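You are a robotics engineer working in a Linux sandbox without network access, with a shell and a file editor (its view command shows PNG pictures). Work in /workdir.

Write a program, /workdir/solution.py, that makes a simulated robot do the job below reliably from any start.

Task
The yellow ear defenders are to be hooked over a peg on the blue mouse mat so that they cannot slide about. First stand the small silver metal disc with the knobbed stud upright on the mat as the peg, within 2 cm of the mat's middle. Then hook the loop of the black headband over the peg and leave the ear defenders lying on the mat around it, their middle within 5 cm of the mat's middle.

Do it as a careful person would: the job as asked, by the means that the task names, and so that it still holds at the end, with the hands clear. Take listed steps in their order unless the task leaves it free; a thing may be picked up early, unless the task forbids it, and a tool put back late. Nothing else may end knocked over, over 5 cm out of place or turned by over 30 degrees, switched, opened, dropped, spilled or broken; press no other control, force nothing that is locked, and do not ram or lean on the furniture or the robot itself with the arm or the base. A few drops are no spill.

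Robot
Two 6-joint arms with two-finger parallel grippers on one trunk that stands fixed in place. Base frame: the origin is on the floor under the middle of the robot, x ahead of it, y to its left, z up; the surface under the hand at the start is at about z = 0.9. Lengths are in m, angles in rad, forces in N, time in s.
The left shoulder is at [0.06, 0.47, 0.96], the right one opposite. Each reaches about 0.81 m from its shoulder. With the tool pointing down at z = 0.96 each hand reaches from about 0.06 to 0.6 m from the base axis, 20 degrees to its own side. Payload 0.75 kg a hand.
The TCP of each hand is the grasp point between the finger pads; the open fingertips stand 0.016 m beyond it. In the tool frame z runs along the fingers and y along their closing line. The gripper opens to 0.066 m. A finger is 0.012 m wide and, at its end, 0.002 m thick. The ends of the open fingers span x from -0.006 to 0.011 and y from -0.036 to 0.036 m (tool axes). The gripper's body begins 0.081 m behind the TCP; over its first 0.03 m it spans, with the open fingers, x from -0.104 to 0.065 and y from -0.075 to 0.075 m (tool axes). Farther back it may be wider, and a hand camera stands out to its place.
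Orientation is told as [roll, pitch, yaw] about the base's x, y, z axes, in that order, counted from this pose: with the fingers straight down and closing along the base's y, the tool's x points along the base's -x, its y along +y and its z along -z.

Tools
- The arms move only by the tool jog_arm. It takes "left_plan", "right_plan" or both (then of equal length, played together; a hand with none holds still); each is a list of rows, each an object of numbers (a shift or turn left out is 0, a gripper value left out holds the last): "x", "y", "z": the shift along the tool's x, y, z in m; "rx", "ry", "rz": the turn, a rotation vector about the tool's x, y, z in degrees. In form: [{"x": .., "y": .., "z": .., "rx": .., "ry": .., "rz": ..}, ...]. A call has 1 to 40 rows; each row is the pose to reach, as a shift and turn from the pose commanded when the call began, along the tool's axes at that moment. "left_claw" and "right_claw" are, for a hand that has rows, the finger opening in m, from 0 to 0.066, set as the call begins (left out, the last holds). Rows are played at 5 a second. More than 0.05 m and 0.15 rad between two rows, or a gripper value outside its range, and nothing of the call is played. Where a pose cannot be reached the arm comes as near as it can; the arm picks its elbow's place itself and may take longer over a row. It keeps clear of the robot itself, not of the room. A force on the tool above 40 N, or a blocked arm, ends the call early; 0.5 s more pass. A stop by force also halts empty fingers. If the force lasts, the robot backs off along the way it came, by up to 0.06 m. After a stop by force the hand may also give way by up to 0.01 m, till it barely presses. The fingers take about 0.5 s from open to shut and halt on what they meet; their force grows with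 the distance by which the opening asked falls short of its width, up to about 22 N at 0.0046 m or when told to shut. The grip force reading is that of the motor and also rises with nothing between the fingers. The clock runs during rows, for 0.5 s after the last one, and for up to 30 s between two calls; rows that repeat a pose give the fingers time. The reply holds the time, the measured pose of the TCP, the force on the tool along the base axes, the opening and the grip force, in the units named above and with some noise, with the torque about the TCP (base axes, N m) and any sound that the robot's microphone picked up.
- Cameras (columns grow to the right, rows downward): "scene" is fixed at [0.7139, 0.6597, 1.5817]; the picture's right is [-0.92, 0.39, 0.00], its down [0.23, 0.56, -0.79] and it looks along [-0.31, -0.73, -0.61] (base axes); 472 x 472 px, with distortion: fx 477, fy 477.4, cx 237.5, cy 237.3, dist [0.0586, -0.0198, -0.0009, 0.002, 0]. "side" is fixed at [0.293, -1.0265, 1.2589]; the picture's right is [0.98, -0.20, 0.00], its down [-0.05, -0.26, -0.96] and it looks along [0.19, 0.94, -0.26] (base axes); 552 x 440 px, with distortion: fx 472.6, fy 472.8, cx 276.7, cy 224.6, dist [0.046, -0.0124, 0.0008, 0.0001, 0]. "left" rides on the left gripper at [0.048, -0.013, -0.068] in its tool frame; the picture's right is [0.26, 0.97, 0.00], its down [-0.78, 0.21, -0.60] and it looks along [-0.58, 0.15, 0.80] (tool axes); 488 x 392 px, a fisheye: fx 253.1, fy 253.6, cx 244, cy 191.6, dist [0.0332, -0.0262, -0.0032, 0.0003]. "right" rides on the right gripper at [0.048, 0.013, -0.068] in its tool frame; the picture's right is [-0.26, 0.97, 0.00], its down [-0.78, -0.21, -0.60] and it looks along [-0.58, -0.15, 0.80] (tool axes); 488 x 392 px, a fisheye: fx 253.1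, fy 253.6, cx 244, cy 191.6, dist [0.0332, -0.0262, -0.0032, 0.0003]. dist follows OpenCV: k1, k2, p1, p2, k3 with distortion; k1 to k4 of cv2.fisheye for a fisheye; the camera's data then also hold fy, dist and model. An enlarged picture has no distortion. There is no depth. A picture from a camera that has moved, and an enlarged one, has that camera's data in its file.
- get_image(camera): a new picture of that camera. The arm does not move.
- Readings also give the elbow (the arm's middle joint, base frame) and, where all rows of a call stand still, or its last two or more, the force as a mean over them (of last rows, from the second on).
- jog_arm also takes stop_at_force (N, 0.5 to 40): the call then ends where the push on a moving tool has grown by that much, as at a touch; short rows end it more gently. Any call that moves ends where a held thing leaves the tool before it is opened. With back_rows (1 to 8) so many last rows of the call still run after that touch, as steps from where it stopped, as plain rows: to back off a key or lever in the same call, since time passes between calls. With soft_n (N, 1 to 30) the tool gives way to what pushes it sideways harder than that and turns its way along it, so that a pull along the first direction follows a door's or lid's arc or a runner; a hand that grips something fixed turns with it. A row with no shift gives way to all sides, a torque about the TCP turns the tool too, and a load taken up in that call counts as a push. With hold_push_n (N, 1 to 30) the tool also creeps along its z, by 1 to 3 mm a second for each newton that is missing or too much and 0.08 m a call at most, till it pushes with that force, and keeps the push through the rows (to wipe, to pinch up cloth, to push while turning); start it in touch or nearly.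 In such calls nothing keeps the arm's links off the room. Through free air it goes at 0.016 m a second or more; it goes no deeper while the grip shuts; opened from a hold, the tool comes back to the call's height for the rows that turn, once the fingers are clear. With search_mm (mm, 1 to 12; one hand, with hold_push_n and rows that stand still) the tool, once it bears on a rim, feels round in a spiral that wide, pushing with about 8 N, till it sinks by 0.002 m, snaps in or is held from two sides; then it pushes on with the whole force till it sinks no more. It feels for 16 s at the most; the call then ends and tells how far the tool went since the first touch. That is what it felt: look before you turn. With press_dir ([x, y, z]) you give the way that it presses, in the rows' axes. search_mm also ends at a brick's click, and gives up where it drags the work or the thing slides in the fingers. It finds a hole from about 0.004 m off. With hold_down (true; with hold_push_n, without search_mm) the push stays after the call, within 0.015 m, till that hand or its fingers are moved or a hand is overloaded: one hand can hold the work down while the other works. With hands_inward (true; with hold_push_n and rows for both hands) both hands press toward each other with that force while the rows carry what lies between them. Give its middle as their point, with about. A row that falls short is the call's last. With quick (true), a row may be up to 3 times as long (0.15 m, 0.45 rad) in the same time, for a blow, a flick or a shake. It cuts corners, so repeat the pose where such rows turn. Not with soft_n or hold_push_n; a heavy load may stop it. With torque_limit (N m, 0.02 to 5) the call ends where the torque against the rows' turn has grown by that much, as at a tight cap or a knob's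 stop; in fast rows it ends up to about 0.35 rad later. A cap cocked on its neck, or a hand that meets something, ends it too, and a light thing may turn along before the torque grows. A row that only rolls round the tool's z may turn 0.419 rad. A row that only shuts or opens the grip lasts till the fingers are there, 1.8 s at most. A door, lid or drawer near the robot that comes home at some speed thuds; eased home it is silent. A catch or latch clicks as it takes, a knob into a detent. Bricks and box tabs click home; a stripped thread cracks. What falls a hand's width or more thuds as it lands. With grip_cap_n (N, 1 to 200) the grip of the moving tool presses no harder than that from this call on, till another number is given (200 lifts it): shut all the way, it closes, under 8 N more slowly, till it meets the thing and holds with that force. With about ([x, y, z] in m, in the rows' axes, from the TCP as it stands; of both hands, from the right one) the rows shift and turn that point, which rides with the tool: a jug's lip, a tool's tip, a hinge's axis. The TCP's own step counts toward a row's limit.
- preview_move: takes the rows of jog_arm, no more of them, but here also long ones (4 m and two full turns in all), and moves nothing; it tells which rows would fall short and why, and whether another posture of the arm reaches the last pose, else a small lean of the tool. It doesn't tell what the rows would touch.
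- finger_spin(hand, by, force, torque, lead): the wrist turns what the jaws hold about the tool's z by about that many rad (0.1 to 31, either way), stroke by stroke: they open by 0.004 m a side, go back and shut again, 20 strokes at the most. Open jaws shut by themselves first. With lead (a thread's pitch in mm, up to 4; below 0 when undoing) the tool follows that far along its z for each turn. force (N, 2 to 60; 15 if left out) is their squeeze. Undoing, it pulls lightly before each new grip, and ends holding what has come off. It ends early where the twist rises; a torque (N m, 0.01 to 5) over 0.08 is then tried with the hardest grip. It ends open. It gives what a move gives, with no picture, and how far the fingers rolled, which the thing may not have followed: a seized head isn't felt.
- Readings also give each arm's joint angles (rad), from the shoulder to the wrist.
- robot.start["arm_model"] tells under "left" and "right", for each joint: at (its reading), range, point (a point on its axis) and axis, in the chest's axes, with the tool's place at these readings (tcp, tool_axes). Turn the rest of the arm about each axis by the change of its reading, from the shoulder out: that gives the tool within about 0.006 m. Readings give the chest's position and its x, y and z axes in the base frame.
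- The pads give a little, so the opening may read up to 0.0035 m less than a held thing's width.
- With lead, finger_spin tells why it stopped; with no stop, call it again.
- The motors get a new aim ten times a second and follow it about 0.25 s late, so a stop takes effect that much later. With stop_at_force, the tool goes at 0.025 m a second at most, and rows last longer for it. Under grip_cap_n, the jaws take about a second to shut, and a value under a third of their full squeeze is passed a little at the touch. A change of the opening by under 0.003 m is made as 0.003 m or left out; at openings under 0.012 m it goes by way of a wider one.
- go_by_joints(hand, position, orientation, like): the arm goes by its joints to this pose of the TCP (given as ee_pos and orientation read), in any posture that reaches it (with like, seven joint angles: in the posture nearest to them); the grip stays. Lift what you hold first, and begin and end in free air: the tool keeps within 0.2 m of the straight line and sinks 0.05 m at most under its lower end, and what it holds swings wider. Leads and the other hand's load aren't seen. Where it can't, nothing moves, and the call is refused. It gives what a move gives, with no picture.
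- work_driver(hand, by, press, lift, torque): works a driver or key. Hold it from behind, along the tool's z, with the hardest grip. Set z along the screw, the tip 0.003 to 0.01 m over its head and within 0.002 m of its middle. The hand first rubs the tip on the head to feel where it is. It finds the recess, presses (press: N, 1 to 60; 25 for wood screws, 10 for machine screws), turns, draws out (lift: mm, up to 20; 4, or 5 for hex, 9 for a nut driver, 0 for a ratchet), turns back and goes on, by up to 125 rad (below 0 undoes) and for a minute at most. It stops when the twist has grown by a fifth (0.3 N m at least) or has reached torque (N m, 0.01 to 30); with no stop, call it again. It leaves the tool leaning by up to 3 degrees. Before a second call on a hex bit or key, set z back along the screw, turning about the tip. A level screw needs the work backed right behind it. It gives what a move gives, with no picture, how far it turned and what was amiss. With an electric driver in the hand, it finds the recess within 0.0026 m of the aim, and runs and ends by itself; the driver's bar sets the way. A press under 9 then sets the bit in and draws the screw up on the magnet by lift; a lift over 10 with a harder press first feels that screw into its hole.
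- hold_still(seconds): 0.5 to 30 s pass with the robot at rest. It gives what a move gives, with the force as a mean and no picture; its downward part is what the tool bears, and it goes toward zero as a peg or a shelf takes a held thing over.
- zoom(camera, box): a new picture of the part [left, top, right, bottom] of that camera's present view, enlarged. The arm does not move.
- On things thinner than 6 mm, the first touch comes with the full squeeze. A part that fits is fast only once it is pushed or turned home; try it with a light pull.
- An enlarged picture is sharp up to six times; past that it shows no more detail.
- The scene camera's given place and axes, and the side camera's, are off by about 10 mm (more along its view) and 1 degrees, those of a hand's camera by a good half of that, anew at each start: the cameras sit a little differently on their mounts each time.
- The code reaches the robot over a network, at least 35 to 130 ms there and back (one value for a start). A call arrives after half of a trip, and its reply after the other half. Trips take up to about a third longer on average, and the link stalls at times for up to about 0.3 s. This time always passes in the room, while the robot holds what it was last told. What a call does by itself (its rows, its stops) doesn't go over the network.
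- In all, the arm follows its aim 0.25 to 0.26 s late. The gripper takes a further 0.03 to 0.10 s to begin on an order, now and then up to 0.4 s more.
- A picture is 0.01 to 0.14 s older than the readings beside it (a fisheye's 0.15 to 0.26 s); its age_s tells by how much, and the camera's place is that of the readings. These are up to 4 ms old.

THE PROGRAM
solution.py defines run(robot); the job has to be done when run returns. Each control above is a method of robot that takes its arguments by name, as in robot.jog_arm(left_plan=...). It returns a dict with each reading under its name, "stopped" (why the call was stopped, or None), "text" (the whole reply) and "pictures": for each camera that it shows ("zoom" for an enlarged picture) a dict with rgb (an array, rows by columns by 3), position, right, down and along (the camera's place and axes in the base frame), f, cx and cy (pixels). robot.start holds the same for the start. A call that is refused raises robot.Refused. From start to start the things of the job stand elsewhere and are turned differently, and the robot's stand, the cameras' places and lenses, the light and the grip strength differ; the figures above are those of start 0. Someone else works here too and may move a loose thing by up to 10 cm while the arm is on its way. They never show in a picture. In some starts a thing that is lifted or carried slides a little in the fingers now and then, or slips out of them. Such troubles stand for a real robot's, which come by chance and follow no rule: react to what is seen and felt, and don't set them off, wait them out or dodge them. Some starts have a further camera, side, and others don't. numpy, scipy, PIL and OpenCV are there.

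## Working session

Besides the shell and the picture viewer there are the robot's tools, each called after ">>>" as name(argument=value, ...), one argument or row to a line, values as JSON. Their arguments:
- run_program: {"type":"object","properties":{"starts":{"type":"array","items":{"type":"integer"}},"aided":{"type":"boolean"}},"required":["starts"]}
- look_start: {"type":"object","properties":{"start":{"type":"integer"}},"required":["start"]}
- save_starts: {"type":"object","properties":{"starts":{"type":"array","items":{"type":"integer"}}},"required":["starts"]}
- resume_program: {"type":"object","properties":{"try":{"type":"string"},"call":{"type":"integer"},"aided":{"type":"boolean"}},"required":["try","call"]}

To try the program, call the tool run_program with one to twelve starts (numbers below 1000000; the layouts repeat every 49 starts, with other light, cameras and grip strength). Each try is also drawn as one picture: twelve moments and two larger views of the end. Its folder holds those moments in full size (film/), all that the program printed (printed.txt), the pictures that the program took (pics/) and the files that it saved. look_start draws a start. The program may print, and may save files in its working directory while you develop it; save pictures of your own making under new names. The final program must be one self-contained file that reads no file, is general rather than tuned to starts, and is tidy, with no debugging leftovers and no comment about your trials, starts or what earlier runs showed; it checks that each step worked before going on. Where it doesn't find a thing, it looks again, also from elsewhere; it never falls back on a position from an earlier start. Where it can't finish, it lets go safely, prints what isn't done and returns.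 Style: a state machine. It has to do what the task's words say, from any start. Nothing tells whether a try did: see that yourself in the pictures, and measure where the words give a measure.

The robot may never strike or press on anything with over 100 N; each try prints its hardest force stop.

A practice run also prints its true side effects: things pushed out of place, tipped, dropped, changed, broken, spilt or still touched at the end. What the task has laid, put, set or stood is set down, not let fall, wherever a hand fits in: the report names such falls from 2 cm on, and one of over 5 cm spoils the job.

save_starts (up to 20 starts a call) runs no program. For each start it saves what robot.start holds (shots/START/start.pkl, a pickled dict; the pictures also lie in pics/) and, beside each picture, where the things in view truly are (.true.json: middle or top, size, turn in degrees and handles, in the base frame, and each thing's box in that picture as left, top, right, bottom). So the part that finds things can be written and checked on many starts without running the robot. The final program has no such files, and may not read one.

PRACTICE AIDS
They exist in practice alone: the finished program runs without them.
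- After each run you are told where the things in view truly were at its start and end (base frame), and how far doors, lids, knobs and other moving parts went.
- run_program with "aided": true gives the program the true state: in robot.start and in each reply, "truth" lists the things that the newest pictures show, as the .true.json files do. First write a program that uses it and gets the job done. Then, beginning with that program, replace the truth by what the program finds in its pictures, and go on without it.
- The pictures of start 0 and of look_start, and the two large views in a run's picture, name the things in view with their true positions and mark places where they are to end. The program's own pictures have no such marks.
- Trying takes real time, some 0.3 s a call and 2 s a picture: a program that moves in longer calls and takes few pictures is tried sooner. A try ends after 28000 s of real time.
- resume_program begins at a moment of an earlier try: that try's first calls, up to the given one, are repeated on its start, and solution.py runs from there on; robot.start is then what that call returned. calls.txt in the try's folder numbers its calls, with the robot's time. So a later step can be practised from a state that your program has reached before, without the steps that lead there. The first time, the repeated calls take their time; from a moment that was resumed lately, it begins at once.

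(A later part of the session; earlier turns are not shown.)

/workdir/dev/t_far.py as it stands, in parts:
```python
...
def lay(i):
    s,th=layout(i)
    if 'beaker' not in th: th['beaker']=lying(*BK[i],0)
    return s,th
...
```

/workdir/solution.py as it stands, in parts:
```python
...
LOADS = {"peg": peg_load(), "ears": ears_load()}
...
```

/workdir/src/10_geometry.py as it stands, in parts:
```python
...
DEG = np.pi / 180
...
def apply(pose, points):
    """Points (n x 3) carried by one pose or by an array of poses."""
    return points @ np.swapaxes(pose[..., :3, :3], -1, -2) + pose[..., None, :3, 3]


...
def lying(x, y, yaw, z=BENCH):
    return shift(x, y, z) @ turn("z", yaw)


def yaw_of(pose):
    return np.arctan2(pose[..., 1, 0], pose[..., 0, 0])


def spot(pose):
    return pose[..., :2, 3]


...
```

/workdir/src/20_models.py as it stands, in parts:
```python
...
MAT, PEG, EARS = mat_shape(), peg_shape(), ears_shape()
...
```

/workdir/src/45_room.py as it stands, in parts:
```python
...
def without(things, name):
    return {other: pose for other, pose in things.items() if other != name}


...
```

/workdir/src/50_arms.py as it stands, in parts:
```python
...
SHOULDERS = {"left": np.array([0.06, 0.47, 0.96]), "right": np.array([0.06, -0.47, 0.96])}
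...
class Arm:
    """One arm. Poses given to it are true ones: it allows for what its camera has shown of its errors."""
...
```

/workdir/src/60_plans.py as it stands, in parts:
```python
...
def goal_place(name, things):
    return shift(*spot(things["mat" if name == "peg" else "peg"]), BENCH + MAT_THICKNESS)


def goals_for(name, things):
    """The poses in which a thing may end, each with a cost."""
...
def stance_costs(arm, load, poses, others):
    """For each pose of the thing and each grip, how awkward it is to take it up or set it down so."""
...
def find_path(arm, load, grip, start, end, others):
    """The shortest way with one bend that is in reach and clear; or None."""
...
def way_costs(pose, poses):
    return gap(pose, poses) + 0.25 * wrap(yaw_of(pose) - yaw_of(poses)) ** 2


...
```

```bash
cd /workdir && cat src/60_plans.py src/70_scene.py
```

```text
# ---------------------------------------------------------------- grips

# A way to hold a thing: the grips (tool poses in the thing's frame) and their costs, the opening before the grip,
# the range of widths in it, the height of the carry, and the thing's feet and outside.
Load = namedtuple("Load", "name grips costs opening widths lift feet outside")


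def pinch(place, yaw, lean, twist=0.0, flip=0.0):
    """A grip from above with the fingertips just off the ground: they close along the y axis turned by yaw."""
    tool = (shift(*place) @ turn("z", yaw) @ turn("x", -twist) @ turn("y", np.pi + lean) @ turn("z", flip)
            @ shift(-0.0025, 0, -0.006))
    tips = apply(tool, box((-0.0023, 0.0073), (-0.013, 0.013), (0.0183,)))
    return shift(z=0.0045 - tips[:, 2].min()) @ tool


def usable(choices, opening, keep_off=None):
    """The grips, and their costs, at which the hand is clear of the ground and of what it is to keep off."""
    grips, costs = (np.array(column) for column in zip(*choices))
    hand = hand_points(opening)
    points = apply(grips, hand)
    clear = (points[..., 2] > np.where(hand[:, 2] < -0.04, 0.014, -0.001)).all(-1)
    if keep_off is not None:
        clear &= keep_off(points).min(-1) > 0.007
    return grips[clear], costs[clear], opening


def peg_load():
    choices = [(pinch((0, 0), yaw, lean), (lean / 0.6) ** 2 + 0.4 * (lean > 0))
               for yaw in np.arange(0, 360, 15) * DEG for lean in np.array([-44, -36, -27, -15, 0, 15, 27, 36, 44]) * DEG]
    rim = circle(PEG_RADIUS, 0.0, 8)
    return Load("peg", *usable(choices, WIDE_OPEN), (0.042, 0.056), 0.022, rim, rim * 1.3)


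def band_load(angles, leans, twists, higher=0.0):
    """Grips on the headband, at angles from its crown. Its wall leans outward there; a twist is told beyond that."""
    choices = []
    for angle, lean, twist, flip in itertools.product(angles * DEG, leans * DEG, twists * DEG, (0, np.pi)):
        place = (0.985 * BAND_RADIUS * np.sin(angle), 0.037 + BAND_RADIUS * np.cos(angle))
        skew = twist if higher else twist * np.cos(angle)
        grip = shift(z=higher) @ pinch(place, -angle, lean, 10 * DEG * np.cos(angle) + skew, flip)
        choices.append((grip, (lean / 0.6) ** 2 + (angle / 1.2) ** 2 + (twist / 0.3 - 0.5) ** 2))
    feet = np.array([[-0.045, -0.055, 0], [0.045, -0.055, 0], [0, 0.09, 0]])
    cup = [[x, y, 0.02] for x, y in ((0.02, 0.0), (0.045, -0.004), (0.062, 0.0), (0.063, -0.045), (0.05, -0.085),
                                     (0.02, -0.096))]
    half = np.vstack([cup, circle(BAND_RADIUS + 0.004, 0.02 + PEG_HEIGHT, 12)[:4] + [0, 0.037, 0]])
    return Load("ears", *usable(choices, 0.032, off_cups), (0.004, 0.02), 0.03, feet, np.vstack([half, half * [-1, 1, 1]]))


def cup_load(load):
    """Grips on one ear cup, with a finger between the cushions."""
    choices = [(shift(side * 0.039, -0.045, 0.041) @ turn("z", np.pi / 2) @ turn("y", np.pi - lean) @ turn("z", flip)
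                @ shift(-0.0025, 0, -0.031), (lean / 0.9) ** 2)
               for side, lean, flip in itertools.product((-1, 1), np.array([0, 15, 30, 42, 54]) * DEG, (0, np.pi))]
    return Load("ears", *usable(choices, 0.062), (0.038, 0.056), 0.018, load.feet, load.outside)


LOADS = {"peg": peg_load(),
         "ears": band_load(np.arange(-80, 81, 20), np.array([-44, -34, -23, -12, 0, 12, 23, 34, 44]), np.array([0, 12]))}
# Less sure holds, used only to bring the ear defenders to where the usual ones reach.
FETCHING_LOADS = [cup_load(LOADS["ears"]),
                  band_load(np.arange(-100, 101, 10), np.arange(-56, 57, 8), np.arange(0, 31, 10), higher=0.012)]


# ---------------------------------------------------------------- planning a carry

STAND_OFF = 0.075
FARTHEST = 0.81
LOOP_MIDDLE = 0.032
RELAY_COST = 2.0
CROSSING_PITCH = 13 * DEG
# The path holds the thing's poses as if on the ground; a carry that is not final ends on the bench.
Carry = namedtuple("Carry", "arm load grip path final")


def aloft(load, poses, others):
    """How a thing is carried above poses on the ground: low, but near the peg with the headband tipped up."""
    raised = shift(z=load.lift) @ poses
    if "peg" not in others:
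        return raised
    pitch = CROSSING_PITCH * ramp(-gap(poses @ shift(y=0.037), others["peg"]), -0.15, -0.1)
    return raised @ shift(y=-0.05) @ turn("x", pitch) @ shift(y=0.05)


def goal_place(name, things):
    return shift(*spot(things["mat" if name == "peg" else "peg"]), BENCH + MAT_THICKNESS)


def goals_for(name, things):
    """The poses in which a thing may end, each with a cost."""
    mat, poses = things["mat"], goal_place(name, things) @ turn("z", np.arange(0, 360, 15) * DEG)
    if name == "peg":
        return poses, np.zeros(len(poses))
    poses = poses @ shift(y=-LOOP_MIDDLE)
    overhang = mat_overhang(mat, apply(poses, LOADS[name].outside)).max(-1)
    return poses, 15 * overhang.clip(0) + (80 * (gap(poses, mat) - 0.034).clip(0)) ** 2


def stands_free(load, poses, others, margin):
    """Whether the thing, set down in these poses, would be clear of the others."""
    return clearance(apply(poses, load.outside) * [1, 1, 0] + [0, 0, BENCH + 0.01], others) > margin


def relays_for(load, things, near_edge):
    """Free poses on the bench at which a thing can be set down to be gripped anew, each with a cost."""
    x, y, yaw = (part.ravel() for part in np.meshgrid(np.arange(0.36, 0.66, 0.045), np.arange(-0.15, 0.3, 0.05),
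                                                      np.arange(0, 360, 30) * DEG))
    poses = lying(x, y, yaw)
    feet = apply(poses, load.feet)
    free = (feet[..., 0].min(-1) > near_edge + 0.01) & (y > things["mat"][1, 3])
    free &= stands_free(load, poses, without(things, load.name), 0.03)
    poses[:, 2, 3] = floor_under(things, feet).mean(-1)
    return poses[free], RELAY_COST + 0.8 * (mat_overhang(things["mat"], feet[free]).min(-1) < 0.015)


def room_for(points, others):
    return np.minimum(clearance(points, others), FARTHEST - points[..., 0].max(-1))


def stance_costs(arm, load, poses, others):
    """For each pose of the thing and each grip, how awkward it is to take it up or set it down so."""
    tools = poses[:, None] @ load.grips
    costs = np.full(tools.shape[:2], np.inf)
    near = np.linalg.norm(tools[..., :3, 3] - HAND_LENGTH * tools[..., :3, 2] - SHOULDERS[arm.side], axis=-1) < 0.63
    lifted = shift(z=0.008) @ aloft(load, poses, others)[:, None] @ load.grips
    stages = np.array([tools[near], tools[near] @ shift(z=-STAND_OFF), lifted[near]])
    joints = arm.joints(stages)
    spare = slack(joints).min(0)
    strain = 1.5 * ramp(-joints[..., 2].min(0), -1.0, -0.5) ** 2 + 0.5 * ramp(-spare, -0.15, 0.0)
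    strain += 0.15 * np.abs(joints[0, :, 3]) + 0.05 * np.abs(joints[0, :, 5])
    able = (spare > 0) & (np.ptp(joints, axis=0).max(-1) < 1.0)
    room = room_for(arm.outside(stages[:2, able], load.opening), others).min(0)
    strain[able] += np.where(room > 0.003, 0.5 * ramp(-room, -0.02, 0.0), np.inf)
    costs[near] = np.where(able, strain, np.inf)
    return costs + load.costs / 2


def find_path(arm, load, grip, start, end, others):
    """The shortest way with one bend that is in reach and clear; or None."""
    ring = circle(0.09, 0.0, 8)[:, :2]
    middle = (spot(start) + spot(end)) / 2
    bends = np.vstack([middle, middle + ring, middle + 1.8 * ring, spot(start) + ring, spot(end) + ring])
    bends, turned = np.repeat(bends, 3, axis=0), np.tile([0.5, 0.1, 0.9], len(bends))
    length = np.linalg.norm(bends - spot(start), axis=1) + np.linalg.norm(spot(end) - bends, axis=1)
    corners = np.stack(np.broadcast_arrays(np.r_[spot(start), 0.0], np.c_[bends, turned], np.r_[spot(end), 1.0]))
    x, y, share = np.concatenate([np.linspace(*corners[:2], 12, endpoint=False), np.linspace(*corners[1:], 13)]).T
    poses = lying(x, y, yaw_of(start) + share * wrap(yaw_of(end) - yaw_of(start)), max(start[2, 3], end[2, 3]))
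    tools = aloft(load, poses, others) @ grip
    joints = arm.joints(tools)
    able = (slack(joints).min(1) > -0.03) & (np.abs(np.diff(joints, axis=1)).max((1, 2)) < 0.7)
    if not able.any():
        return None
    poses = poses[able]
    room = room_for(np.concatenate([apply(poses, load.outside), arm.outside(tools[able], load.widths[1])], -2), others)
    from_ends = np.minimum(gap(poses, start), gap(poses, end))
    lack = (np.minimum(0.025, room[:, [0, -1]].min(1, keepdims=True) + 0.25 * from_ends) - room).max(1)
    best = np.argmin(length[able] + 0.04 * np.abs(turned[able] - 0.5) + 30 * lack.clip(0))
    if lack[best] > 0.012 or room[best].min() < -0.003:
        return None
    return np.concatenate([poses[best], end[None]])


def bend(path, start, end):
    """The path stretched so that it begins and ends at slightly different poses."""
    errors = [np.r_[new[:3, 3] - old[:3, 3], wrap(yaw_of(new) - yaw_of(old))]
              for old, new in ((path[0], start), (path[-1], end))]
    x, y, z, yaw = np.linspace(*errors, len(path)).T
    return shift(x, y, z) @ path @ turn("z", yaw)


def way_costs(pose, poses):
    return gap(pose, poses) + 0.25 * wrap(yaw_of(pose) - yaw_of(poses)) ** 2


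def first_carry(arms, load, start, stops, costs, others):
    """The cheapest carry from start to one of the stops, each of which has its own cost: arm, grip and path."""
    taking = np.array([stance_costs(arm, load, start[None], others)[0] for arm in arms])
    best = np.argsort(taking.min(0))[:60]
    load = load._replace(grips=load.grips[best], costs=load.costs[best])
    totals = np.array([stance_costs(arm, load, stops, others) for arm in arms])
    totals += taking[:, None, best] + (way_costs(start, stops) + costs)[:, None]
    for index in np.argsort(totals, axis=None)[:min(200, np.isfinite(totals).sum())]:
        which, stop, grip = np.unravel_index(index, totals.shape)
        path = find_path(arms[which], load, load.grips[grip], start, stops[stop], others)
        if path is not None:
            return arms[which], load.grips[grip], path, stop
    return None


def plan_carry(arms, name, things, near_edge, aside=False):
    """The first carry of the cheapest chain of carries that takes a thing to its goal, or aside; or None."""
    load, others = LOADS[name], without(things, name)
    goals, goal_costs = goals_for(name, things)
    relays, relay_costs = relays_for(load, things, near_edge)
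    if aside:
        goals = relays[(gap(relays, things["mat"]) > 0.2) & (gap(relays, things["peg"]) > 0.2)]
        goal_costs = np.zeros(len(goals))
    stops = np.concatenate([goals, relays])
    stances = np.array([stance_costs(arm, load, stops, others) for arm in arms])
    costs = np.r_[goal_costs, np.full(len(relays), np.inf)]
    for _ in range(2):
        ends = np.isfinite(costs)
        landing = stances[:, ends] + costs[ends, None]
        onward = [(stances[:, k] + (landing + way_costs(stops[k], stops[ends])[:, None]).min(1, initial=np.inf)).min()
                  for k in range(len(goals), len(stops))]
        costs = np.r_[goal_costs, relay_costs + onward]
    for load in [load] + (FETCHING_LOADS if name == "ears" else []):
        found = first_carry(arms, load, things[name], stops, costs, others)
        if found is not None:
            arm, grip, path, stop = found
            return Carry(arm, load, grip, path, stop < len(goals) and not aside)
        if not aside:
            costs[:len(goals)] = np.inf
    return None


# ---------------------------------------------------------------- what lies where

# For each thing: its shape, what may hide it, and the least score, number and share of edges for a sighting.
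Kind = namedtuple("Kind", "shape hidden_by score count shown")
KINDS = {"mat": Kind(MAT, ("ears", "peg"), 0.55, 40, 0.15),
         "ears": Kind(EARS, (), 0.55, 50, 0.25),
         "beaker": Kind(BEAKER, ("ears",), 0.62, 35, 0.5),
         "peg": Kind(PEG, ("ears", "beaker"), 0.55, 24, 0.5)}
REACHES = (14, 10, 7, 5, 4, 3, 3)
Sighting = namedtuple("Sighting", "pose correction score merit")


def doubts(name, place, yaw, tilt, heading, height):
    """The covariance for fit_lying. Round things keep their yaw; the beaker's mouth gives its own distance."""
    yaw = yaw if name in ("mat", "ears") else 1e-5
    height = 0.015 if name == "beaker" else height
    return np.diag([place, place, yaw, tilt, tilt, heading, height]) ** 2


def masked(view, name, things):
    """The view with the things blanked that may stand in front of the named one."""
    view = copy.copy(view)
    view.hidden = view.hidden.copy()
    for other in things.keys() & KINDS[name].hidden_by:
        view.hide(KINDS[other].shape, things[other], 2)
    return view


def guesses_for(view, name, things, area):
    if name == "mat":
        return guess_mat(view)
    if name == "ears":
        return guess_ears(view)
    places = guess_round(view, KINDS[name].shape, area, lambda at: floor_under(things, at), 6)
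    return [place @ turn("z", yaw_of(things.get(name, place))) for place in places]


def sightings(view, name, guesses, pivot, doubt, reaches=REACHES):
    """The fits from these guesses that pass for the thing, the best first."""
    kind, found = KINDS[name], []
    for guess in guesses:
        pose, correction, fit = fit_lying(view, kind.shape, guess, pivot, doubt, reaches)
        if fit.score < kind.score or fit.count < kind.count:
            continue
        pictured = inverse(correction) @ pose
        shown = fit.count / len(outline(view, kind.shape, pictured, masked=False).points)
        if shown > kind.shown and (name != "beaker" or looks_into(view, pictured)):
            found.append(Sighting(pose, correction, fit.score, fit.score * fit.count ** 0.15))
    return sorted(found, key=lambda one: -one.merit)


def bare_mat_at(view, peg):
    """Whether the mat's blue shows where the peg's face should."""
    uv = view.pixels(np.vstack([circle(radius, DISC_HEIGHT) for radius in (0.012, 0.018)]), peg)
    shown = view.shows(uv)
    return shown.mean() > 0.4 and np.median(look_up(view.maps[BLUE], uv[shown])) > 0.6


def survey_view(view, tilt_doubt):
    """Searches a whole picture. The mat and the ear defenders also level the camera."""
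    found, poses = {}, {}
    for name in KINDS:
        large = name in ("mat", "ears")
        clear = masked(view, name, poses)
        doubt = (doubts(name, 0.03, 0.2, 0.005 if view.levelled else tilt_doubt, 0.002, 0.01) if large
                 else doubts(name, 0.01, 0.0, 0.002, 0.001, 0.003))
        seen = sightings(clear, name, guesses_for(clear, name, poses, WORK_AREA), view.pose[:3, 3], doubt,
                         REACHES if large else (4, 3, 2, 2))
        if seen:
            found[name], poses[name] = seen[:3 if name == "peg" else 1], seen[0].pose
            if large:
                view.level(seen[0].correction)
    return found


def most_agreed(seen):
    """The pose that the sightings from several pictures back best."""
    poses = np.array([one.pose for one in seen])
    weights = np.array([(one.score - 0.5) ** 2 for one in seen])
    return poses[np.argmax((gap(poses[:, None], poses) < 0.06) @ weights + 0.1 * weights)]


def viewing(arm, target, distance, roll=0.0):
    """A pose in reach from which the hand's camera has a target above the fingertips, as steeply as may be."""
    for lean in np.arange(0, 66, 5) * DEG:
        pose = pointing(arm.side, target, lean, roll) @ shift(x=0.32 * distance - 0.026, z=-distance)
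        if slack(arm.joints(pose)) > 0.08:
            break
    return pose


class Scene:
    """The poses of the things, kept up to date from pictures."""

    def __init__(self):
        self.things = {}

    def sight(self, arm, view, name, search=True):
        """Finds a thing in a hand's picture, where it is believed to be or else around there.

        The first thing that is found in a picture also shows the hand's errors.
        """
        clear, pivot = masked(view, name, self.things), arm.tool_in(view)[:3, 3]
        camera = (0.006, 0.0005, 0.002) if view.levelled else (arm.tilt_doubt, 0.005, 0.004)
        seen = sightings(clear, name, [self.things[name]], pivot, doubts(name, 0.012, 0.06, *camera))
        if search and not (seen and seen[0].score > 0.75):
            guesses = guesses_for(clear, name, self.things, np.add.outer(spot(self.things[name]), [-0.14, 0.14]))
            seen += sightings(clear, name, guesses, pivot, doubts(name, 0.02, 0.2, *camera))
        if seen:
            best = max(seen, key=lambda one: one.merit)
            self.things[name] = best.pose
            if not view.levelled:
                arm.correct(best.correction)
                view.level(best.correction)
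        return bool(seen)

    def sight_held(self, arm, view, name, grip):
        """Finds how a thing hangs in the fingers; its weight may have turned it about them."""
        tool = arm.tool_in(view)
        rigid = tool @ inverse(grip)
        axis = np.cross([0, 0, 1], rigid[:3, 3] - tool[:3, 3])
        axis /= np.linalg.norm(axis) + 1e-9
        seen = []
        for slide, swing, droop in itertools.product((0.0, 0.012), (0, -12, 12, -24, 24), (0, 9, -7, 18)):
            guess = shift(z=-slide) @ turned_about(tool[:3, 3], (droop * axis + swing * tool[:3, 1]) * DEG) @ rigid
            seen += sightings(view, name, [guess], tool[:3, 3], doubts(name, 0.005, 0.08, 0.1, 0.001, 0.005), (20,) + REACHES)
            seen.sort(key=lambda one: -one.merit)
            if seen and seen[0].score > 0.75:
                break
        self.things[name] = inverse(seen[0].correction) @ seen[0].pose if seen else rigid
        return bool(seen)
```

```bash
cd /workdir && cat src/80_job.py
```

```text
# ---------------------------------------------------------------- the job

PARKED = (0.1, 0.3, 0.22, 0.26)
OVERVIEWS = [(0.3, 0.35, 0.3, 0.33), (-0.15, 0.34, 0.28, 0.26), (0.6, 0.41, 0.3, 0.45), (0.8, 0.3, 0.22, 0.05),
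             (0.1, 0.42, 0.3, 0.45), (0.3, 0.25, 0.22, 0.0)]
NEEDED = {"mat", "ears", "peg"}
MOVED = 0.025
MOST_SETBACKS, MOST_CARRIES = 14, 16
STEPS = {"peg": "stand the peg in the middle of the mat", "ears": "hook the ear defenders over the peg"}


class Job:
    """The state machine. Each state is a method that acts, checks the outcome and gives the next state."""

    def __init__(self, robot):
        self.robot = robot
        readings = dict(robot.start)
        self.arms = [Arm(robot, readings, side) for side in SHOULDERS]
        self.scene = Scene()
        self.things = self.scene.things
        self.first_pictures = dict(robot.start["pictures"])
        self.near_edge = None
        self.rejected = []
        self.away = set()
        self.looked = set()
        self.undone = list(STEPS)
        self.name = self.carry = self.active = None
        self.holding = False
        self.sag = 0.0
        self.setbacks = self.carries = self.failed_returns = 0

    def run(self):
        state = self.survey
        while state is not None:
            try:
                state = state()
            except (Setback, self.robot.Refused) as trouble:
                print(f"{state.__name__}: {str(trouble)[:120]}")
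                self.setbacks += 1
                state = self.recover if self.setbacks < MOST_SETBACKS + 4 else None
        for name in self.undone:
            print("not done:", STEPS[name])
        if not self.undone:
            print("done: the ear defenders lie on the mat, hooked over the peg")

    # ------------------------------------------------------------ helpers

    def park(self, arm):
        if arm not in self.away:
            arm.travel(overlooking(arm.side, *PARKED), self.things)
            self.away.add(arm)

    def use(self, arm):
        """Clears the way for one arm."""
        for other in self.arms:
            if other is not arm:
                self.park(other)
        self.active = arm
        self.away.discard(arm)

    def fixed_views(self):
        """The fixed cameras' pictures, with the arms masked."""
        cameras = [name for name in self.robot.start["pictures"] if name not in SHOULDERS]
        views = [View(self.first_pictures.pop(name, None) or self.robot.get_image(camera=name)["pictures"][name])
                 for name in cameras]
        for view in views:
            for arm in self.arms:
                view.hide(arm.shape(), shift())
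        return views

    def look_at(self, names, arms):
        """Looks from one place after another till one picture shows all the named things. Gives that picture."""
        for distance, roll in ((0.2, 0.0), (0.26, 0.5), (0.16, -0.7)):
            for arm in arms:
                self.use(arm)
                for _ in range(3):
                    target = self.things[names[0]]
                    arm.travel(viewing(arm, target[:3, 3] + [0, 0, 0.02], distance, roll), self.things)
                    view = arm.take_view()
                    missing = [name for name in names if not self.scene.sight(arm, view, name)]
                    if gap(target, self.things[names[0]]) < 0.05:
                        break
                if not missing:
                    return view
        self.rejected += [(name, self.things.pop(name)) for name in missing]
        raise Setback(f"not seen where expected: {', '.join(missing)}")

    def arms_near(self, name):
        """The arms that can look at a thing, the nearer one first."""
        distances = {arm: np.linalg.norm(spot(self.things[name]) - SHOULDERS[arm.side][:2]) for arm in self.arms}
        return [arm for arm in sorted(self.arms, key=distances.get) if distances[arm] <= max(0.75, min(distances.values()))]

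    def carried_tool(self, poses):
        carry = self.carry
        return shift(z=self.sag) @ aloft(carry.load, poses, without(self.things, self.name)) @ carry.grip

    def check_hold(self):
        """Makes sure of the hold, and allows for how the thing now sits in the fingers. Gives the picture."""
        arm, load, grip = self.carry[:3]
        if not load.widths[0] < arm.opening < load.widths[1]:
            raise Setback(f"the {self.name} left the fingers")
        view = arm.take_view()
        self.scene.sight_held(arm, view, self.name, grip)
        hanging = grip @ inverse(arm.tool_in(view)) @ self.things[self.name]
        level = turned_about(grip[:3, 3], tipped(hanging)) @ hanging
        self.sag = np.clip((apply(level, load.feet) - apply(hanging, load.feet))[:, 2].max() - 0.006, 0.0, 0.03)
        self.carry = self.carry._replace(grip=inverse(level) @ grip)
        return view

    def aim(self, view):
        """Gives the shift by which the picture shows the goal to be off its believed place."""
        arm, things = self.carry.arm, self.things
        before, mat = goal_place(self.name, things), things["mat"]
        self.scene.sight(arm, view, "mat")
        if self.name == "ears":
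            things["peg"] = shift(*spot(things["mat"]) - spot(mat)) @ things["peg"]
            if not self.scene.sight(arm, view, "peg", search=False) and bare_mat_at(masked(view, "peg", things), things["peg"]):
                raise Setback("the peg is gone from the middle of the mat")
        if gap(before, goal_place(self.name, things)) > MOVED:
            raise Setback("the mat has been moved")
        return goal_place(self.name, things) @ inverse(before)

    # ------------------------------------------------------------ states

    def survey(self):
        """Searches whole pictures, from more and more places, till each thing is found."""
        seen = {name: [] for name in KINDS}
        for overview in OVERVIEWS:
            findings = [survey_view(view, 0.02) for view in self.fixed_views()]
            for arm in self.arms:
                arm.travel(overlooking(arm.side, *overview), self.things)
                self.away.discard(arm)
                findings.append(survey_view(arm.take_view(), arm.tilt_doubt))
            for found in findings:
                for name, ones in found.items():
                    seen[name] += [one for one in ones if not any(
                        name == other == "peg" and gap(one.pose, pose) < 0.04 for other, pose in self.rejected)]
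            if all(ones or name in self.things for name, ones in seen.items()):
                break
        self.things.update({name: most_agreed(ones) for name, ones in seen.items() if ones and name not in self.things})
        if not NEEDED <= self.things.keys():
            self.rejected.clear()
            raise Setback(f"not found: {', '.join(NEEDED - self.things.keys())}")
        if self.near_edge is None:
            self.near_edge = min(apply(self.things[name], points)[:, 0].min() for name, points in (
                ("mat", MAT[0].points), ("peg", LOADS["peg"].feet), ("ears", LOADS["ears"].feet)))
        return self.inspect

    def inspect(self):
        """Looks at the mat, and tells from what lies on it which step is due."""
        things = self.things
        names = ["mat"] + [name for name in ("ears", "peg") if gap(things[name], things["mat"]) < 0.12]
        self.look_at(names, self.arms_near("mat"))
        x, y = spot(inverse(things["ears"]) @ things["peg"])
        hooked = y > 0.005 and np.hypot(x, y - 0.037) < BAND_RADIUS - 0.02
        if gap(things["peg"], things["mat"]) > (0.018 if hooked else 0.011):
            self.undone = ["peg", "ears"]
        else:
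            self.undone = [] if hooked and gap(things["ears"], things["mat"]) < 0.046 else ["ears"]
        if not self.undone or self.carries >= MOST_CARRIES:
            return self.finish
        self.name, self.carry = self.undone[0], None
        self.looked.clear()
        return self.locate

    def locate(self):
        """Looks closely at the thing to be carried, and at what stands next to it."""
        arms = [self.carry.arm] if self.carry else self.arms_near(self.name)
        view = self.look_at([self.name], arms)
        for name in ("ears", "beaker"):
            if name != self.name and name in self.things and gap(self.things[name], self.things[self.name]) < 0.3:
                self.scene.sight(self.active, view, name)
        self.looked.add(self.active)
        return self.plan

    def plan(self):
        """Picks the arm, the grip and the way. Where the ear defenders block the peg, they are put aside."""
        self.carry = plan_carry(self.arms, self.name, self.things, self.near_edge, self.name != self.undone[0])
        if self.carry is None and self.name == "peg":
            self.name = "ears"
            self.looked.clear()
            return self.locate
        if self.carry is None:
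            raise Setback("no way was found to carry the ear defenders")
        return self.approach if self.carry.arm in self.looked else self.locate

    def approach(self):
        """Brings the open fingers around the thing, looking again at each stage."""
        arm, load, grip, path, _ = self.carry
        self.use(arm)
        arm.travel(self.things[self.name] @ grip @ shift(z=-STAND_OFF), self.things, load.opening)
        for back in (0.03, 0.0, 0.0):
            if not self.scene.sight(arm, arm.take_view(), self.name, search=back > 0) and back > 0:
                raise Setback(f"the {self.name} was lost from sight")
            thing = self.things[self.name]
            if gap(thing, path[0]) > MOVED or abs(wrap(yaw_of(thing) - yaw_of(path[0]))) > 0.2:
                raise Setback(f"the {self.name} has been moved")
            if np.linalg.norm((thing @ grip - arm.pose)[:3, 3]) > 0.003:
                arm.move(thing @ grip @ shift(z=-back), step=0.012)
        self.carry = self.carry._replace(path=bend(path, self.things[self.name], path[-1]))
        return self.pick_up

    def pick_up(self):
        arm = self.carry.arm
        self.carries += 1
        self.holding, self.sag, self.failed_returns = True, 0.0, 0
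        arm.set_opening(0.0)
        if not self.carry.load.widths[0] < arm.opening < self.carry.load.widths[1]:
            raise Setback(f"the fingers missed the {self.name}")
        arm.move(self.carried_tool(self.carry.path[0]), step=0.008, within=0.005)
        self.check_hold()
        return self.convey

    def convey(self):
        """Carries the thing along its path. It stops to look just before the headband crosses the peg, and at the end."""
        arm, load, _, path, final = self.carry
        free = stands_free(load, path, without(self.things, self.name), 0.02)
        stops = [len(path) - 1]
        if final and free.any() and not free[-1]:
            stops.insert(0, np.flatnonzero(free)[-1])
        first = 0
        for stop in stops:
            tools = self.carried_tool(path[first:stop + 1])
            arm.follow(np.concatenate([straight(arm.pose, tools[0]), tools[1:]]))
            view = self.check_hold()
            if final:
                path[stop:] = self.aim(view) @ path[stop:]
            first = stop
        return self.set_down

    def set_down(self):
        """Lowers the thing till it bears on the ground."""
        arm, load, grip, path, _ = self.carry
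        arm.move(self.carried_tool(path[-1]), step=0.01)
        arm.move(shift(z=0.008 + self.sag) @ path[-1] @ grip, step=0.008)
        arm.follow(straight(arm.pose, shift(z=-0.002) @ path[-1] @ grip, 0.005), touching=True)
        if arm.pose[2, 3] - (path[-1] @ grip)[2, 3] > 0.012:
            raise Setback(f"the {self.name} did not come down")
        return self.let_go

    def let_go(self):
        """Opens the fingers and draws them straight back."""
        arm, load, grip, _, final = self.carry
        pose = arm.pose @ inverse(grip)
        self.things[self.name] = lying(*spot(pose), yaw_of(pose), floor_under(self.things, apply(pose, load.feet)).mean())
        self.holding = False
        arm.set_opening(load.opening)
        self.withdraw()
        self.carry = None
        self.looked.clear()
        return self.inspect if final or self.failed_returns or self.name != self.undone[0] else self.locate

    def withdraw(self):
        arm = self.active
        if arm is not None and arm.pose[2, 3] < BENCH + 0.075:
            arm.follow(straight(arm.pose, arm.pose @ shift(z=-STAND_OFF), 0.012))

    def recover(self):
        """After a setback: takes a held thing back to a free place, clears the hand and looks anew."""
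        if self.holding:
            arm, load, grip, path, _ = self.carry
            arm.call("hold_still", seconds=0.5)
            self.failed_returns += 1
            if not load.widths[0] < arm.opening < load.widths[1] or self.failed_returns > 3:
                return self.let_go
            here = np.argmin(gap(path @ grip, arm.pose))
            free = stands_free(load, path[:here + 1], without(self.things, self.name), 0.015)
            back = np.flatnonzero(np.r_[True, free[1:]])[-1] if self.failed_returns < 3 else here
            self.carry = self.carry._replace(path=path[back:here + 1][::-1].copy(), final=False)
            return self.convey if back < here else self.set_down
        self.withdraw()
        if self.setbacks >= MOST_SETBACKS:
            return self.finish
        return self.inspect if NEEDED <= self.things.keys() else self.survey

    def finish(self):
        """Takes both hands clear."""
        for arm in self.arms:
            self.park(arm)
        return None


def run(robot):
    Job(robot).run()
```

```bash
cd /workdir/dev && cat common.py t_plan.py t_plan2.py log.py rec.py an.py build.sh; ls ../runs
```

```text
import sys,pickle,glob,json,os,time
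sys.path.insert(0,'/workdir/dev')
from tile import tile
for _f in sorted(glob.glob('/workdir/src/*.py')): exec(compile(open(_f).read(),_f,'exec'))
np.set_printoptions(precision=2,suppress=True,linewidth=200)
def shot(i):
    s=pickle.load(open(f'/workdir/shots/{i}/start.pkl','rb')); T={}
    for f in glob.glob(f'/workdir/shots/{i}/pics/*.true.json'):
        for t in json.load(open(f))['things']: T[t['name']]=t
    return s,T
def tpose(t): return lying(t['centre'][0],t['centre'][1],t['yaw']*DEG,t['foot_top_z'][0])
def toolpose(r,h): return make_pose(Rotation.from_euler('xyz',r[h+'_orientation']),r[h+'_ee_pos'])@turn('y',np.pi)
def bgr(pic,g=0.8,s=1):
    im=(255*(pic['rgb'][:,:,::-1]/255.)**g).astype(np.uint8)
    return cv2.resize(im,None,fx=s,fy=s,interpolation=cv2.INTER_CUBIC) if s!=1 else np.ascontiguousarray(im)
def dots(im,uv,c=(0,0,255),s=1,r=0):
    for u in uv:
        if np.all(np.abs(u)<1e4): cv2.circle(im,(int(round((u[0]+.5)*s-.5)),int(round((u[1]+.5)*s-.5))),r,c,-1)
    return im
def walk(run):
    L=pickle.load(open(run+'/log.pkl','rb')); last={}
    for tag,r in L:
        last.update(r); d=dict(last); d['pictures']=r.get('pictures',{}); d['T']={t['name']:t for t in d.get('truth',[])}
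        yield tag,d
def pics_of(run):
    out=[]; T={}
    for tag,r in walk(run):
        T.update(r['T'])
        if tag[0]=='call' and r['pictures']:
            for c,p in r['pictures'].items(): out.append((tag[2].get('camera'),c,p,r,dict(T)))
    return out
SHAPES={k:v.shape for k,v in KINDS.items()}
from common import *
def desc(c,things):
    g=c.grip; t=c.path[0]@g; e=c.path[-1]@g; a=c.arm
    phi=np.degrees(np.arctan2(g[0,3],g[1,3]-0.037)); lean=np.degrees(np.arcsin(abs(g[2,0]))); tw=np.degrees(np.arcsin(abs(g[2,1])))
    q=a.joints(aloft(c.load,c.path,{k:v for k,v in things.items() if k!=c.load.name})@g)
    L=np.linalg.norm(np.diff(spot(c.path),axis=0),axis=1).sum()
    s=f'{a.side[0].upper()}'+(f' phi{phi:3.0f} tw{tw:2.0f}' if c.load.name=='ears' else '')+f' ln{lean:2.0f} dy{wrap(yaw_of(c.path[-1])-yaw_of(c.path[0]))/DEG:4.0f} L{L:.2f} el{q[:,2].min():.2f}'
    return s+('' if c.final else ' ->(%.2f %.2f %.0f)'%(*spot(c.path[-1]),yaw_of(c.path[-1])/DEG))
def layout(i):
    s,T=shot(i); th={'mat':tpose(T['mouse mat']),'peg':tpose(T['pull-off dolly']),'ears':tpose(T['ear defenders'])}
    if 'gravel cup' in T: th['beaker']=tpose(T['gravel cup'])
    elif os.path.exists(f'runs/008_start{i}'): th['beaker']=tpose(pics_of(f'runs/008_start{i}')[-1][4]['gravel cup'])
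    return s,th
if __name__=='__main__':
  rng=np.random.default_rng(int(sys.argv[3]) if len(sys.argv)>3 else 0)
  print({k:len(v.grips) for k,v in LOADS.items()})
  for i in range(int(sys.argv[1]),int(sys.argv[2])):
    s,th=layout(i); arms=[Arm(None,s,h) for h in SHOULDERS]
    edge=min(th['peg'][0,3]-0.025,apply(th['mat'],MAT[0].points)[:,0].min(),apply(th['ears'],LOADS['ears'].feet)[:,0].min())
    if len(sys.argv)>3:
        for a in arms: a.tilt=rng.normal(0,0.045,3)
        for _ in range(100):
            an=rng.uniform(0,7); p=shift(0.09*np.cos(an),0.09*np.sin(an))@th['ears']@turn('z',rng.normal(0,0.15)); P=apply(p,LOADS['ears'].outside)
            if clearance(P,{k:v for k,v in th.items() if k!='ears'})>0 and P[:,0].max()<0.8 and P[:,0].min()>edge-0.03: th['ears']=p; break
    out=f'{i:2d}'+('b' if 'beaker' in th else ' '); t0=time.time(); n=0
    try:
        for name in('peg','ears'):
            for k in range(5):
                c=plan_carry(arms,name,th,edge); out+=' | '+desc(c,th); th[name]=c.path[-1]; n+=1
                if c.final: break
    except Setback as e: out+=' | FAIL '+str(e)+' %.2f %.2f %.0f'%(*spot(th[name]),yaw_of(th[name])/DEG)
    print(out,'%.1fs'%((time.time()-t0)/max(n,1)),flush=True)
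from t_far import *
rng=np.random.default_rng(int(sys.argv[2])); rep=int(sys.argv[3])
for i in eval(sys.argv[1]):
  for k in range(rep):
    s,th=lay(i); arms=[Arm(None,s,h) for h in SHOULDERS]
    edge=min(th['peg'][0,3]-0.025,apply(th['mat'],MAT[0].points)[:,0].min(),apply(th['ears'],LOADS['ears'].feet)[:,0].min())
    for a in arms: a.tilt=rng.normal(0,0.04,3)
    if k: th['ears']=displaced(i,rng,s,th)
    th['peg']=goal_place('peg',th); out='%2d %.2f %.2f %4.0f'%(i,*spot(th['ears']),yaw_of(th['ears'])/DEG); t0=time.time(); n=0
    for _ in range(5):
        c=plan_carry(arms,'ears',th,edge); n+=1
        if c is None: out+=' | FAIL'; break
        out+=' | '+{0.062:'CUP '}.get(c.load.opening,'' if c.load is LOADS['ears'] else 'STR ')+desc(c,th); th['ears']=c.path[-1]
        if c.final: break
    print(out,'%.1fs'%((time.time()-t0)/n),flush=True)


_NM = {'mat': 'mouse mat', 'ears': 'ear defenders', 'peg': 'pull-off dolly', 'beaker': 'gravel cup'}
def run(robot):
    r = Recorder(robot); job = Job(r); sc = job.scene
    def wrapm(name):
        f = getattr(job, name)
        def g(*a, **k):
            c = job.carry
            r.mark('state', name, job.name, {n: p.copy() for n, p in job.things.items()}, None if c is None else (c.arm.side, c.grip.copy(), c.path.copy(), c.final), job.sag, _time.process_time())
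            return f(*a, **k)
        g.__name__ = name; setattr(job, name, g)
    for n in 'survey inspect locate plan approach pick_up convey set_down let_go recover finish'.split(): wrapm(n)
    f1, f2 = sc.sight, sc.sight_held
    def sight(arm, view, name, search=True):
        before = ({n: p.copy() for n, p in sc.things.items()}, view.pose.copy(), arm.tilt_doubt, view.levelled)
        out = f1(arm, view, name, search)
        r.mark('sight', arm.side, [name], [name] if out else [], {n: p.copy() for n, p in sc.things.items()}, view.pose.copy(), arm.mount.copy(), before, search, arm.tilt.copy(), arm.rise); return out
    def held(arm, view, name, grip):
        out = f2(arm, view, name, grip)
        r.mark('held', arm.side, name, out, sc.things[name].copy(), view.pose.copy(), arm.mount.copy(), grip.copy()); return out
    sc.sight, sc.sight_held = sight, held
    try: job.run()
    finally: r.save()


import pickle as _pickle, time as _time
class Recorder:
    def __init__(s, robot):
        s._r = robot; s.start = robot.start; s.Refused = robot.Refused; s.log = [('start', dict(robot.start))]; s.truth = {}
        s._see(robot.start)
    def _see(s, rep):
        for t in rep.get('truth', []) or []: s.truth[t['name']] = t
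    def mark(s, *tag): s.log.append((tag, {}))
    def __getattr__(s, name):
        f = getattr(s._r, name)
        def g(**kw):
            try: rep = f(**kw)
            except s.Refused as e:
                s.log.append((('refused', name, kw, str(e)), {})); raise
            s.log.append((('call', name, kw), dict(rep))); s._see(rep); return rep
        return g
    def save(s): _pickle.dump(s.log, open('log.pkl', 'wb'))
def tpose(t): return lying(t['centre'][0], t['centre'][1], t['yaw'] * DEG, t['foot_top_z'][0])
import os; os.chdir('/workdir')
from common import *
NM={'mat':'mouse mat','ears':'ear defenders','peg':'pull-off dolly','beaker':'gravel cup'}
def err(n,p,T):
    if NM[n] not in T: return n+'?'
    t=T[NM[n]]; d=(spot(p)-t['centre'][:2])*1000; dy=wrap(yaw_of(p)-t['yaw']*DEG)/DEG
    if n=='mat': dy=(dy+90)%180-90
    return '%s(%.0f,%.0f%s)'%(n,*d,'' if n in('peg','beaker') else ',%.0fd'%dy)
def story(run,verbose=True):
    T={}; k=0; pics=[]
    for tag,r in walk(run):
        T.update(r['T'])
        if tag[0]=='call':
            k+=1
            if r['pictures']: pics.append((k,list(r['pictures'].values())[0]))
            if tag[1]=='jog_arm' and r.get('stopped'): print('   call',k,'STOP',r['stopped'])
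        if tag[0]=='refused': print('   REFUSED',tag[3])
        if not verbose: continue
        if tag[0]=='state':
            extra=''
            if tag[1]=='inspect' : extra=' '.join(err(n,p,T) for n,p in tag[3].items())
            if tag[1]=='approach':
                g=tag[4][1]; extra='%s phi %.0f lean %.0f tw %.0f final %s'%(tag[4][0],np.degrees(np.arctan2(g[0,3],g[1,3]-0.037)),np.degrees(np.arcsin(abs(g[2,0]))),np.degrees(np.arcsin(abs(g[2,1]))),tag[4][3])
            if tag[1] in('convey','set_down'): extra='sag %.0f'%(tag[5]*1000)
            if tag[1]=='let_go': extra='true low %s'%T[NM[tag[2]]]['foot_top_z'][0] if T else ''
            print('c%d t%.0f cpu%.0f'%(k,r['time'],tag[6]),tag[1].upper(),tag[2],extra)
        if tag[0]=='sight': print('     c%d'%k,tag[1][0],' '.join(err(n,tag[4][n],T) if n in tag[3] else n+' NOT SEEN' for n in tag[2]),'tilt',np.round(tag[9]/DEG,1),'rise %.0f'%(tag[10]*1000))
        if tag[0]=='held':
            t=T.get(NM[tag[2]]); p=tag[4]; sh=np.vstack([q.points for q in SHAPES[tag[2]]])
            print('     c%d held'%k,tag[3],err(tag[2],p,T),'tilt %.0f/%s'%(np.linalg.norm(tipped(p))/DEG,t and t['tilt']),'low %.0f/%.0f'%((apply(p,sh)[:,2].min()-.9)*1000,(t['foot_top_z'][0]-.9)*1000 if t else 0),'w',r[tag[1]+'_grip_width'])
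    return pics
def overlay(run,calls,out='pics/t.png',cols=3):
    ims=[];lab=[];k=0;pic=None;cur=None
    for tag,r in walk(run):
        if tag[0]=='call':
            k+=1
            if r['pictures']:
                pic=list(r['pictures'].values())[0]
                if k in calls: cur=bgr(pic); ims.append(cur); lab.append(k)
        if k in calls and tag[0] in('sight','held'):
            v=View(pic); v.pose=tag[5]
            th={n:tag[4][n] for n in tag[2]} if tag[0]=='sight' else {tag[2]:tag[4]}
            for n,p in th.items():
                e=outline(v,SHAPES[n],p,4); ok=n in tag[3] if tag[0]=='sight' else tag[3]
                dots(cur,v.pixels(e.points,p),(0,255,0) if ok else (0,0,255),r=1)
    tile(ims,cols,out,labels=lab)
if __name__=='__main__':
    if len(sys.argv)>2: overlay(sys.argv[1],list(map(int,sys.argv[2:])))
    else: story(sys.argv[1])
#!/bin/bash
# build.sh [extra dev files]  -> solution.py
cd /workdir; cat src/*.py "$@" > solution.py; python3 -m py_compile solution.py && wc -l solution.py
003_start3
004_start4
005_start14
005_start3
005_start30
006_start20
006_start23
006_start27
006_start6
006_start9
007_start10
007_start15
008_start0
008_start1
008_start11
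008_start12
008_start13
008_start14
008_start16
008_start17
008_start2
008_start5
008_start7
008_start8
009_start4
009_start7
010_start0
010_start1
010_start3
011_start10
011_start2
011_start4
011_start5
011_start6
011_start7
011_start8
011_start9
012_start14
012_start27
012_start28
012_start3
012_start34
012_start36
012_start38
012_start4
012_start5
012_start8
```

```bash
cd /workdir/dev && cat t_far.py; export OMP_NUM_THREADS=1; timeout 500 python3 t_plan2.py "[8,35]" 0 4
```

```text
import os; os.chdir('/workdir')
from t_plan import *
BK={4:(0.5,0.431),27:(0.5,0.454),34:(0.62,0.47),36:(0.45,0.507)}
def lay(i):
    s,th=layout(i)
    if 'beaker' not in th: th['beaker']=lying(*BK[i],0)
    return s,th
def displaced(i,rng,s,th):
    edge=min(th['peg'][0,3]-0.025,apply(th['mat'],MAT[0].points)[:,0].min(),apply(th['ears'],LOADS['ears'].feet)[:,0].min())
    for _ in range(100):
        an=rng.uniform(0,7); p=shift(0.08*np.cos(an),0.08*np.sin(an))@th['ears']@turn('z',rng.normal(0,0.15)); P=apply(p,LOADS['ears'].outside)
        if clearance(P*[1,1,0]+[0,0,.91],{k:v for k,v in th.items() if k=='beaker'})>0 and P[:,0].max()<0.8 and P[:,0].min()>edge-0.03: return p
    return th['ears']
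def band(angles,leans,skews,ups):
    ch=[];meta=[]
    for an in angles:
        for ln in leans:
            for sk in skews:
                for up in ups:
                    for fl in(0,np.pi):
                        a=an*DEG; pl=(0.985*BAND_RADIUS*np.sin(a),0.037+BAND_RADIUS*np.cos(a))
                        ch.append((shift(z=up)@pinch(pl,-a,ln*DEG,(10*np.cos(a)+sk)*DEG,fl),float(len(meta)))); meta.append((an,ln,sk,up))
    L=LOADS['ears']; L=make_load('ears',ch,0.032,L.widths,0.008,L.feet,L.outside); M=np.array(meta)[L.costs.astype(int)]
    return L._replace(costs=0*L.costs),M
def cup():
    ch=[];meta=[]
    for sd in(-1,1):
        for ln in(0,15,30,42,54):
            for fl in(0,np.pi):
                t=shift(sd*0.037,-0.045,0.041)@turn('z',np.pi/2)@turn('y',np.pi-ln*DEG)@turn('z',fl)@shift(-0.0025,0,-0.0183-0.016)
                ch.append((t,0.)); meta.append((sd,ln,fl))
    L=LOADS['ears']; L=make_load('cup',[(g,float(k)) for k,(g,_) in enumerate(ch)],0.06,L.widths,0.008,L.feet,L.outside); M=np.array(meta)[L.costs.astype(int)]
    return L._replace(costs=0*L.costs,name='ears'),M
if __name__=='__main__':
    B,M=band(range(-100,101,10),(-55,-48,-40,-32,-24,-16,-8,0,8,16,24,32,40,48,55),(-30,-20,-10,0,10,20,30,40),(0,0.012)); C,MC=cup(); print(len(M),len(MC))
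    rng=np.random.default_rng(0); n=0; fails=0
    for i in range(40):
        s,th=lay(i); arms=[Arm(None,s,h) for h in SHOULDERS]; th['peg']=goal_place('peg',th); e0=th['ears']
        for k in range(6):
            th['ears']=e0
            if k: th['ears']=displaced(i,rng,s,th)
            oth={a:b for a,b in th.items() if a!='ears'}; n+=1
            if any(np.isfinite(stance_costs(a,LOADS['ears'],th['ears'][None],oth)).any() for a in arms): continue
            fails+=1; c=np.min([stance_costs(a,B,th['ears'][None],oth)[0] for a in arms],0); ok=np.isfinite(c)
            cc=np.min([stance_costs(a,C,th['ears'][None],oth)[0] for a in arms],0)
            best=np.argsort(c+np.abs(M[:,2])*0.1+M[:,3]*30)[:2]
            print(i,k,'%.2f %.2f %4.0f'%(*spot(th['ears']),yaw_of(th['ears'])/DEG),'band',ok.sum(),[M[b].tolist()+[round(c[b],1)] for b in best if ok[b]],'cup',np.isfinite(cc).sum(),'%.1f'%cc.min())
    print(fails,n)
 8 0.68 0.28  -16 | L phi-63 tw11 ln12 dy  46 L0.29 el0.80 ->(0.49 0.05 30) | L phi  3 tw22 ln 0 dy   0 L0.05 el1.32 ->(0.49 0.00 30) | L phi  3 tw22 ln 0 dy   0 L0.00 el1.32 ->(0.49 0.00 30) | L phi  3 tw22 ln 0 dy   0 L0.00 el1.32 ->(0.49 0.00 30) | L phi  3 tw22 ln 0 dy   0 L0.00 el1.32 ->(0.49 0.00 30) 1.2s
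 8 0.71 0.21  -22 | L phi-21 tw21 ln32 dy  52 L0.30 el0.78 ->(0.49 0.00 30) | L phi  3 tw22 ln 0 dy   0 L0.00 el1.37 ->(0.49 0.00 30) | L phi  3 tw22 ln 0 dy   0 L0.00 el1.37 ->(0.49 0.00 30) | L phi  3 tw22 ln 0 dy   0 L0.00 el1.37 ->(0.49 0.00 30) | L phi  3 tw22 ln 0 dy   0 L0.00 el1.37 ->(0.49 0.00 30) 1.1s
 8 0.68 0.20  -13 | L phi-20 tw21 ln21 dy  43 L0.27 el0.83 ->(0.49 0.00 30) | L phi  3 tw22 ln 0 dy   0 L0.00 el1.31 ->(0.49 0.00 30) | L phi  3 tw22 ln 0 dy   0 L0.00 el1.31 ->(0.49 0.00 30) | L phi  3 tw22 ln 0 dy   0 L0.00 el1.31 ->(0.49 0.00 30) | L phi  3 tw22 ln 0 dy   0 L0.00 el1.31 ->(0.49 0.00 30) 1.0s
 8 0.69 0.20  -18 | L phi-21 tw21 ln32 dy  48 L0.28 el1.00 ->(0.49 0.00 30) | L phi  3 tw22 ln 0 dy   0 L0.00 el1.33 ->(0.49 0.00 30) | L phi  3 tw22 ln 0 dy   0 L0.00 el1.33 ->(0.49 0.00 30) | L phi  3 tw22 ln 0 dy   0 L0.00 el1.33 ->(0.49 0.00 30) | L phi  3 tw22 ln 0 dy   0 L0.00 el1.33 ->(0.49 0.00 30) 1.1s
35 0.65 0.19 -113 | CUP L phi158 tw 0 ln30 dy -67 L0.18 el1.09 ->(0.54 0.05 180) | R phi 24 tw21 ln21 dy   0 L0.23 el0.77 0.6s
35 0.58 0.22 -116 | CUP L phi158 tw 0 ln30 dy -64 L0.17 el1.14 ->(0.54 0.05 180) | R phi  0 tw22 ln21 dy -30 L0.24 el0.82 0.7s
35 0.59 0.25 -110 | CUP L phi158 tw 0 ln30 dy -70 L0.25 el0.96 ->(0.54 0.00 180) | R phi 20 tw21 ln21 dy   0 L0.19 el0.89 0.8s
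35 0.61 0.26 -115 | CUP L phi158 tw 0 ln30 dy -65 L0.22 el1.10 ->(0.54 0.05 180) | R phi 24 tw21 ln21 dy   0 L0.23 el0.80 0.6s
```

```bash
cd /workdir/dev && export OMP_NUM_THREADS=1; cat > t_p3.py <<'E'
from t_far import *
s,th=lay(8); arms=[Arm(None,s,h) for h in SHOULDERS]
edge=min(th['peg'][0,3]-0.025,apply(th['mat'],MAT[0].points)[:,0].min(),apply(th['ears'],LOADS['ears'].feet)[:,0].min())
th['peg']=goal_place('peg',th); th['ears']=lying(0.49,0,30*DEG)
print({k:(spot(v),yaw_of(v)/DEG) for k,v in th.items()})
load=LOADS['ears']; others=without(th,'ears')
goals,gc=goals_for('ears',th)
for a in arms:
    tk=stance_costs(a,load,th['ears'][None],others)[0]
    st=stance_costs(a,load,goals,others)
    tot=tk[None]+st+(gc+way_costs(th['ears'],goals))[:,None]
    print(a.side,np.isfinite(tk).sum(),np.isfinite(st).sum(),np.isfinite(tot).sum(),tot.min())
    n=0
    for idx in np.argsort(tot,axis=None)[:min(30,np.isfinite(tot).sum())]:
        g,k=np.unravel_index(idx,tot.shape)
        p=find_path(a,load,load.grips[k],th['ears'],goals[g],others)
        print('  goal',g*15,'grip',k,'rank',np.argsort(np.argsort(tk))[k],'%.2f'%tot[g,k],p is not None)
E
python3 t_p3.py
```

```text
{'mat': (array([ 0.63, -0.16]), np.float64(54.0)), 'peg': (array([ 0.63, -0.16]), np.float64(0.0)), 'ears': (array([0.49, 0.  ]), np.float64(29.999999999999996)), 'beaker': (array([0.6, 0.5]), np.float64(0.0))}
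left 165 0 0 inf
right 13 400 62 1.89117054894634
  goal 15 grip 46 rank 0 1.89 False
  goal 30 grip 46 rank 0 1.95 False
  goal 0 grip 19 rank 1 2.11 False
  goal 0 grip 46 rank 0 2.13 False
  goal 45 grip 46 rank 0 2.13 False
  goal 0 grip 42 rank 2 2.14 False
  goal 15 grip 74 rank 3 2.19 False
  goal 30 grip 74 rank 3 2.22 False
  goal 15 grip 42 rank 2 2.27 False
  goal 45 grip 74 rank 3 2.28 False
  goal 15 grip 19 rank 1 2.30 False
  goal 345 grip 42 rank 2 2.30 True
  goal 345 grip 19 rank 1 2.30 True
  goal 15 grip 72 rank 4 2.31 False
  goal 30 grip 72 rank 4 2.36 False
  goal 30 grip 42 rank 2 2.39 False
  goal 60 grip 74 rank 3 2.40 False
  goal 15 grip 44 rank 5 2.47 False
  goal 45 grip 72 rank 4 2.48 False
  goal 0 grip 72 rank 4 2.48 False
  goal 45 grip 42 rank 2 2.50 False
  goal 30 grip 19 rank 1 2.57 False
  goal 75 grip 74 rank 3 2.59 False
  goal 0 grip 44 rank 5 2.67 False
  goal 0 grip 71 rank 6 2.71 False
  goal 30 grip 44 rank 5 2.73 False
  goal 0 grip 74 rank 3 2.78 False
  goal 60 grip 72 rank 4 2.78 False
  goal 60 grip 42 rank 2 2.83 False
  goal 60 grip 46 rank 0 2.83 False
```

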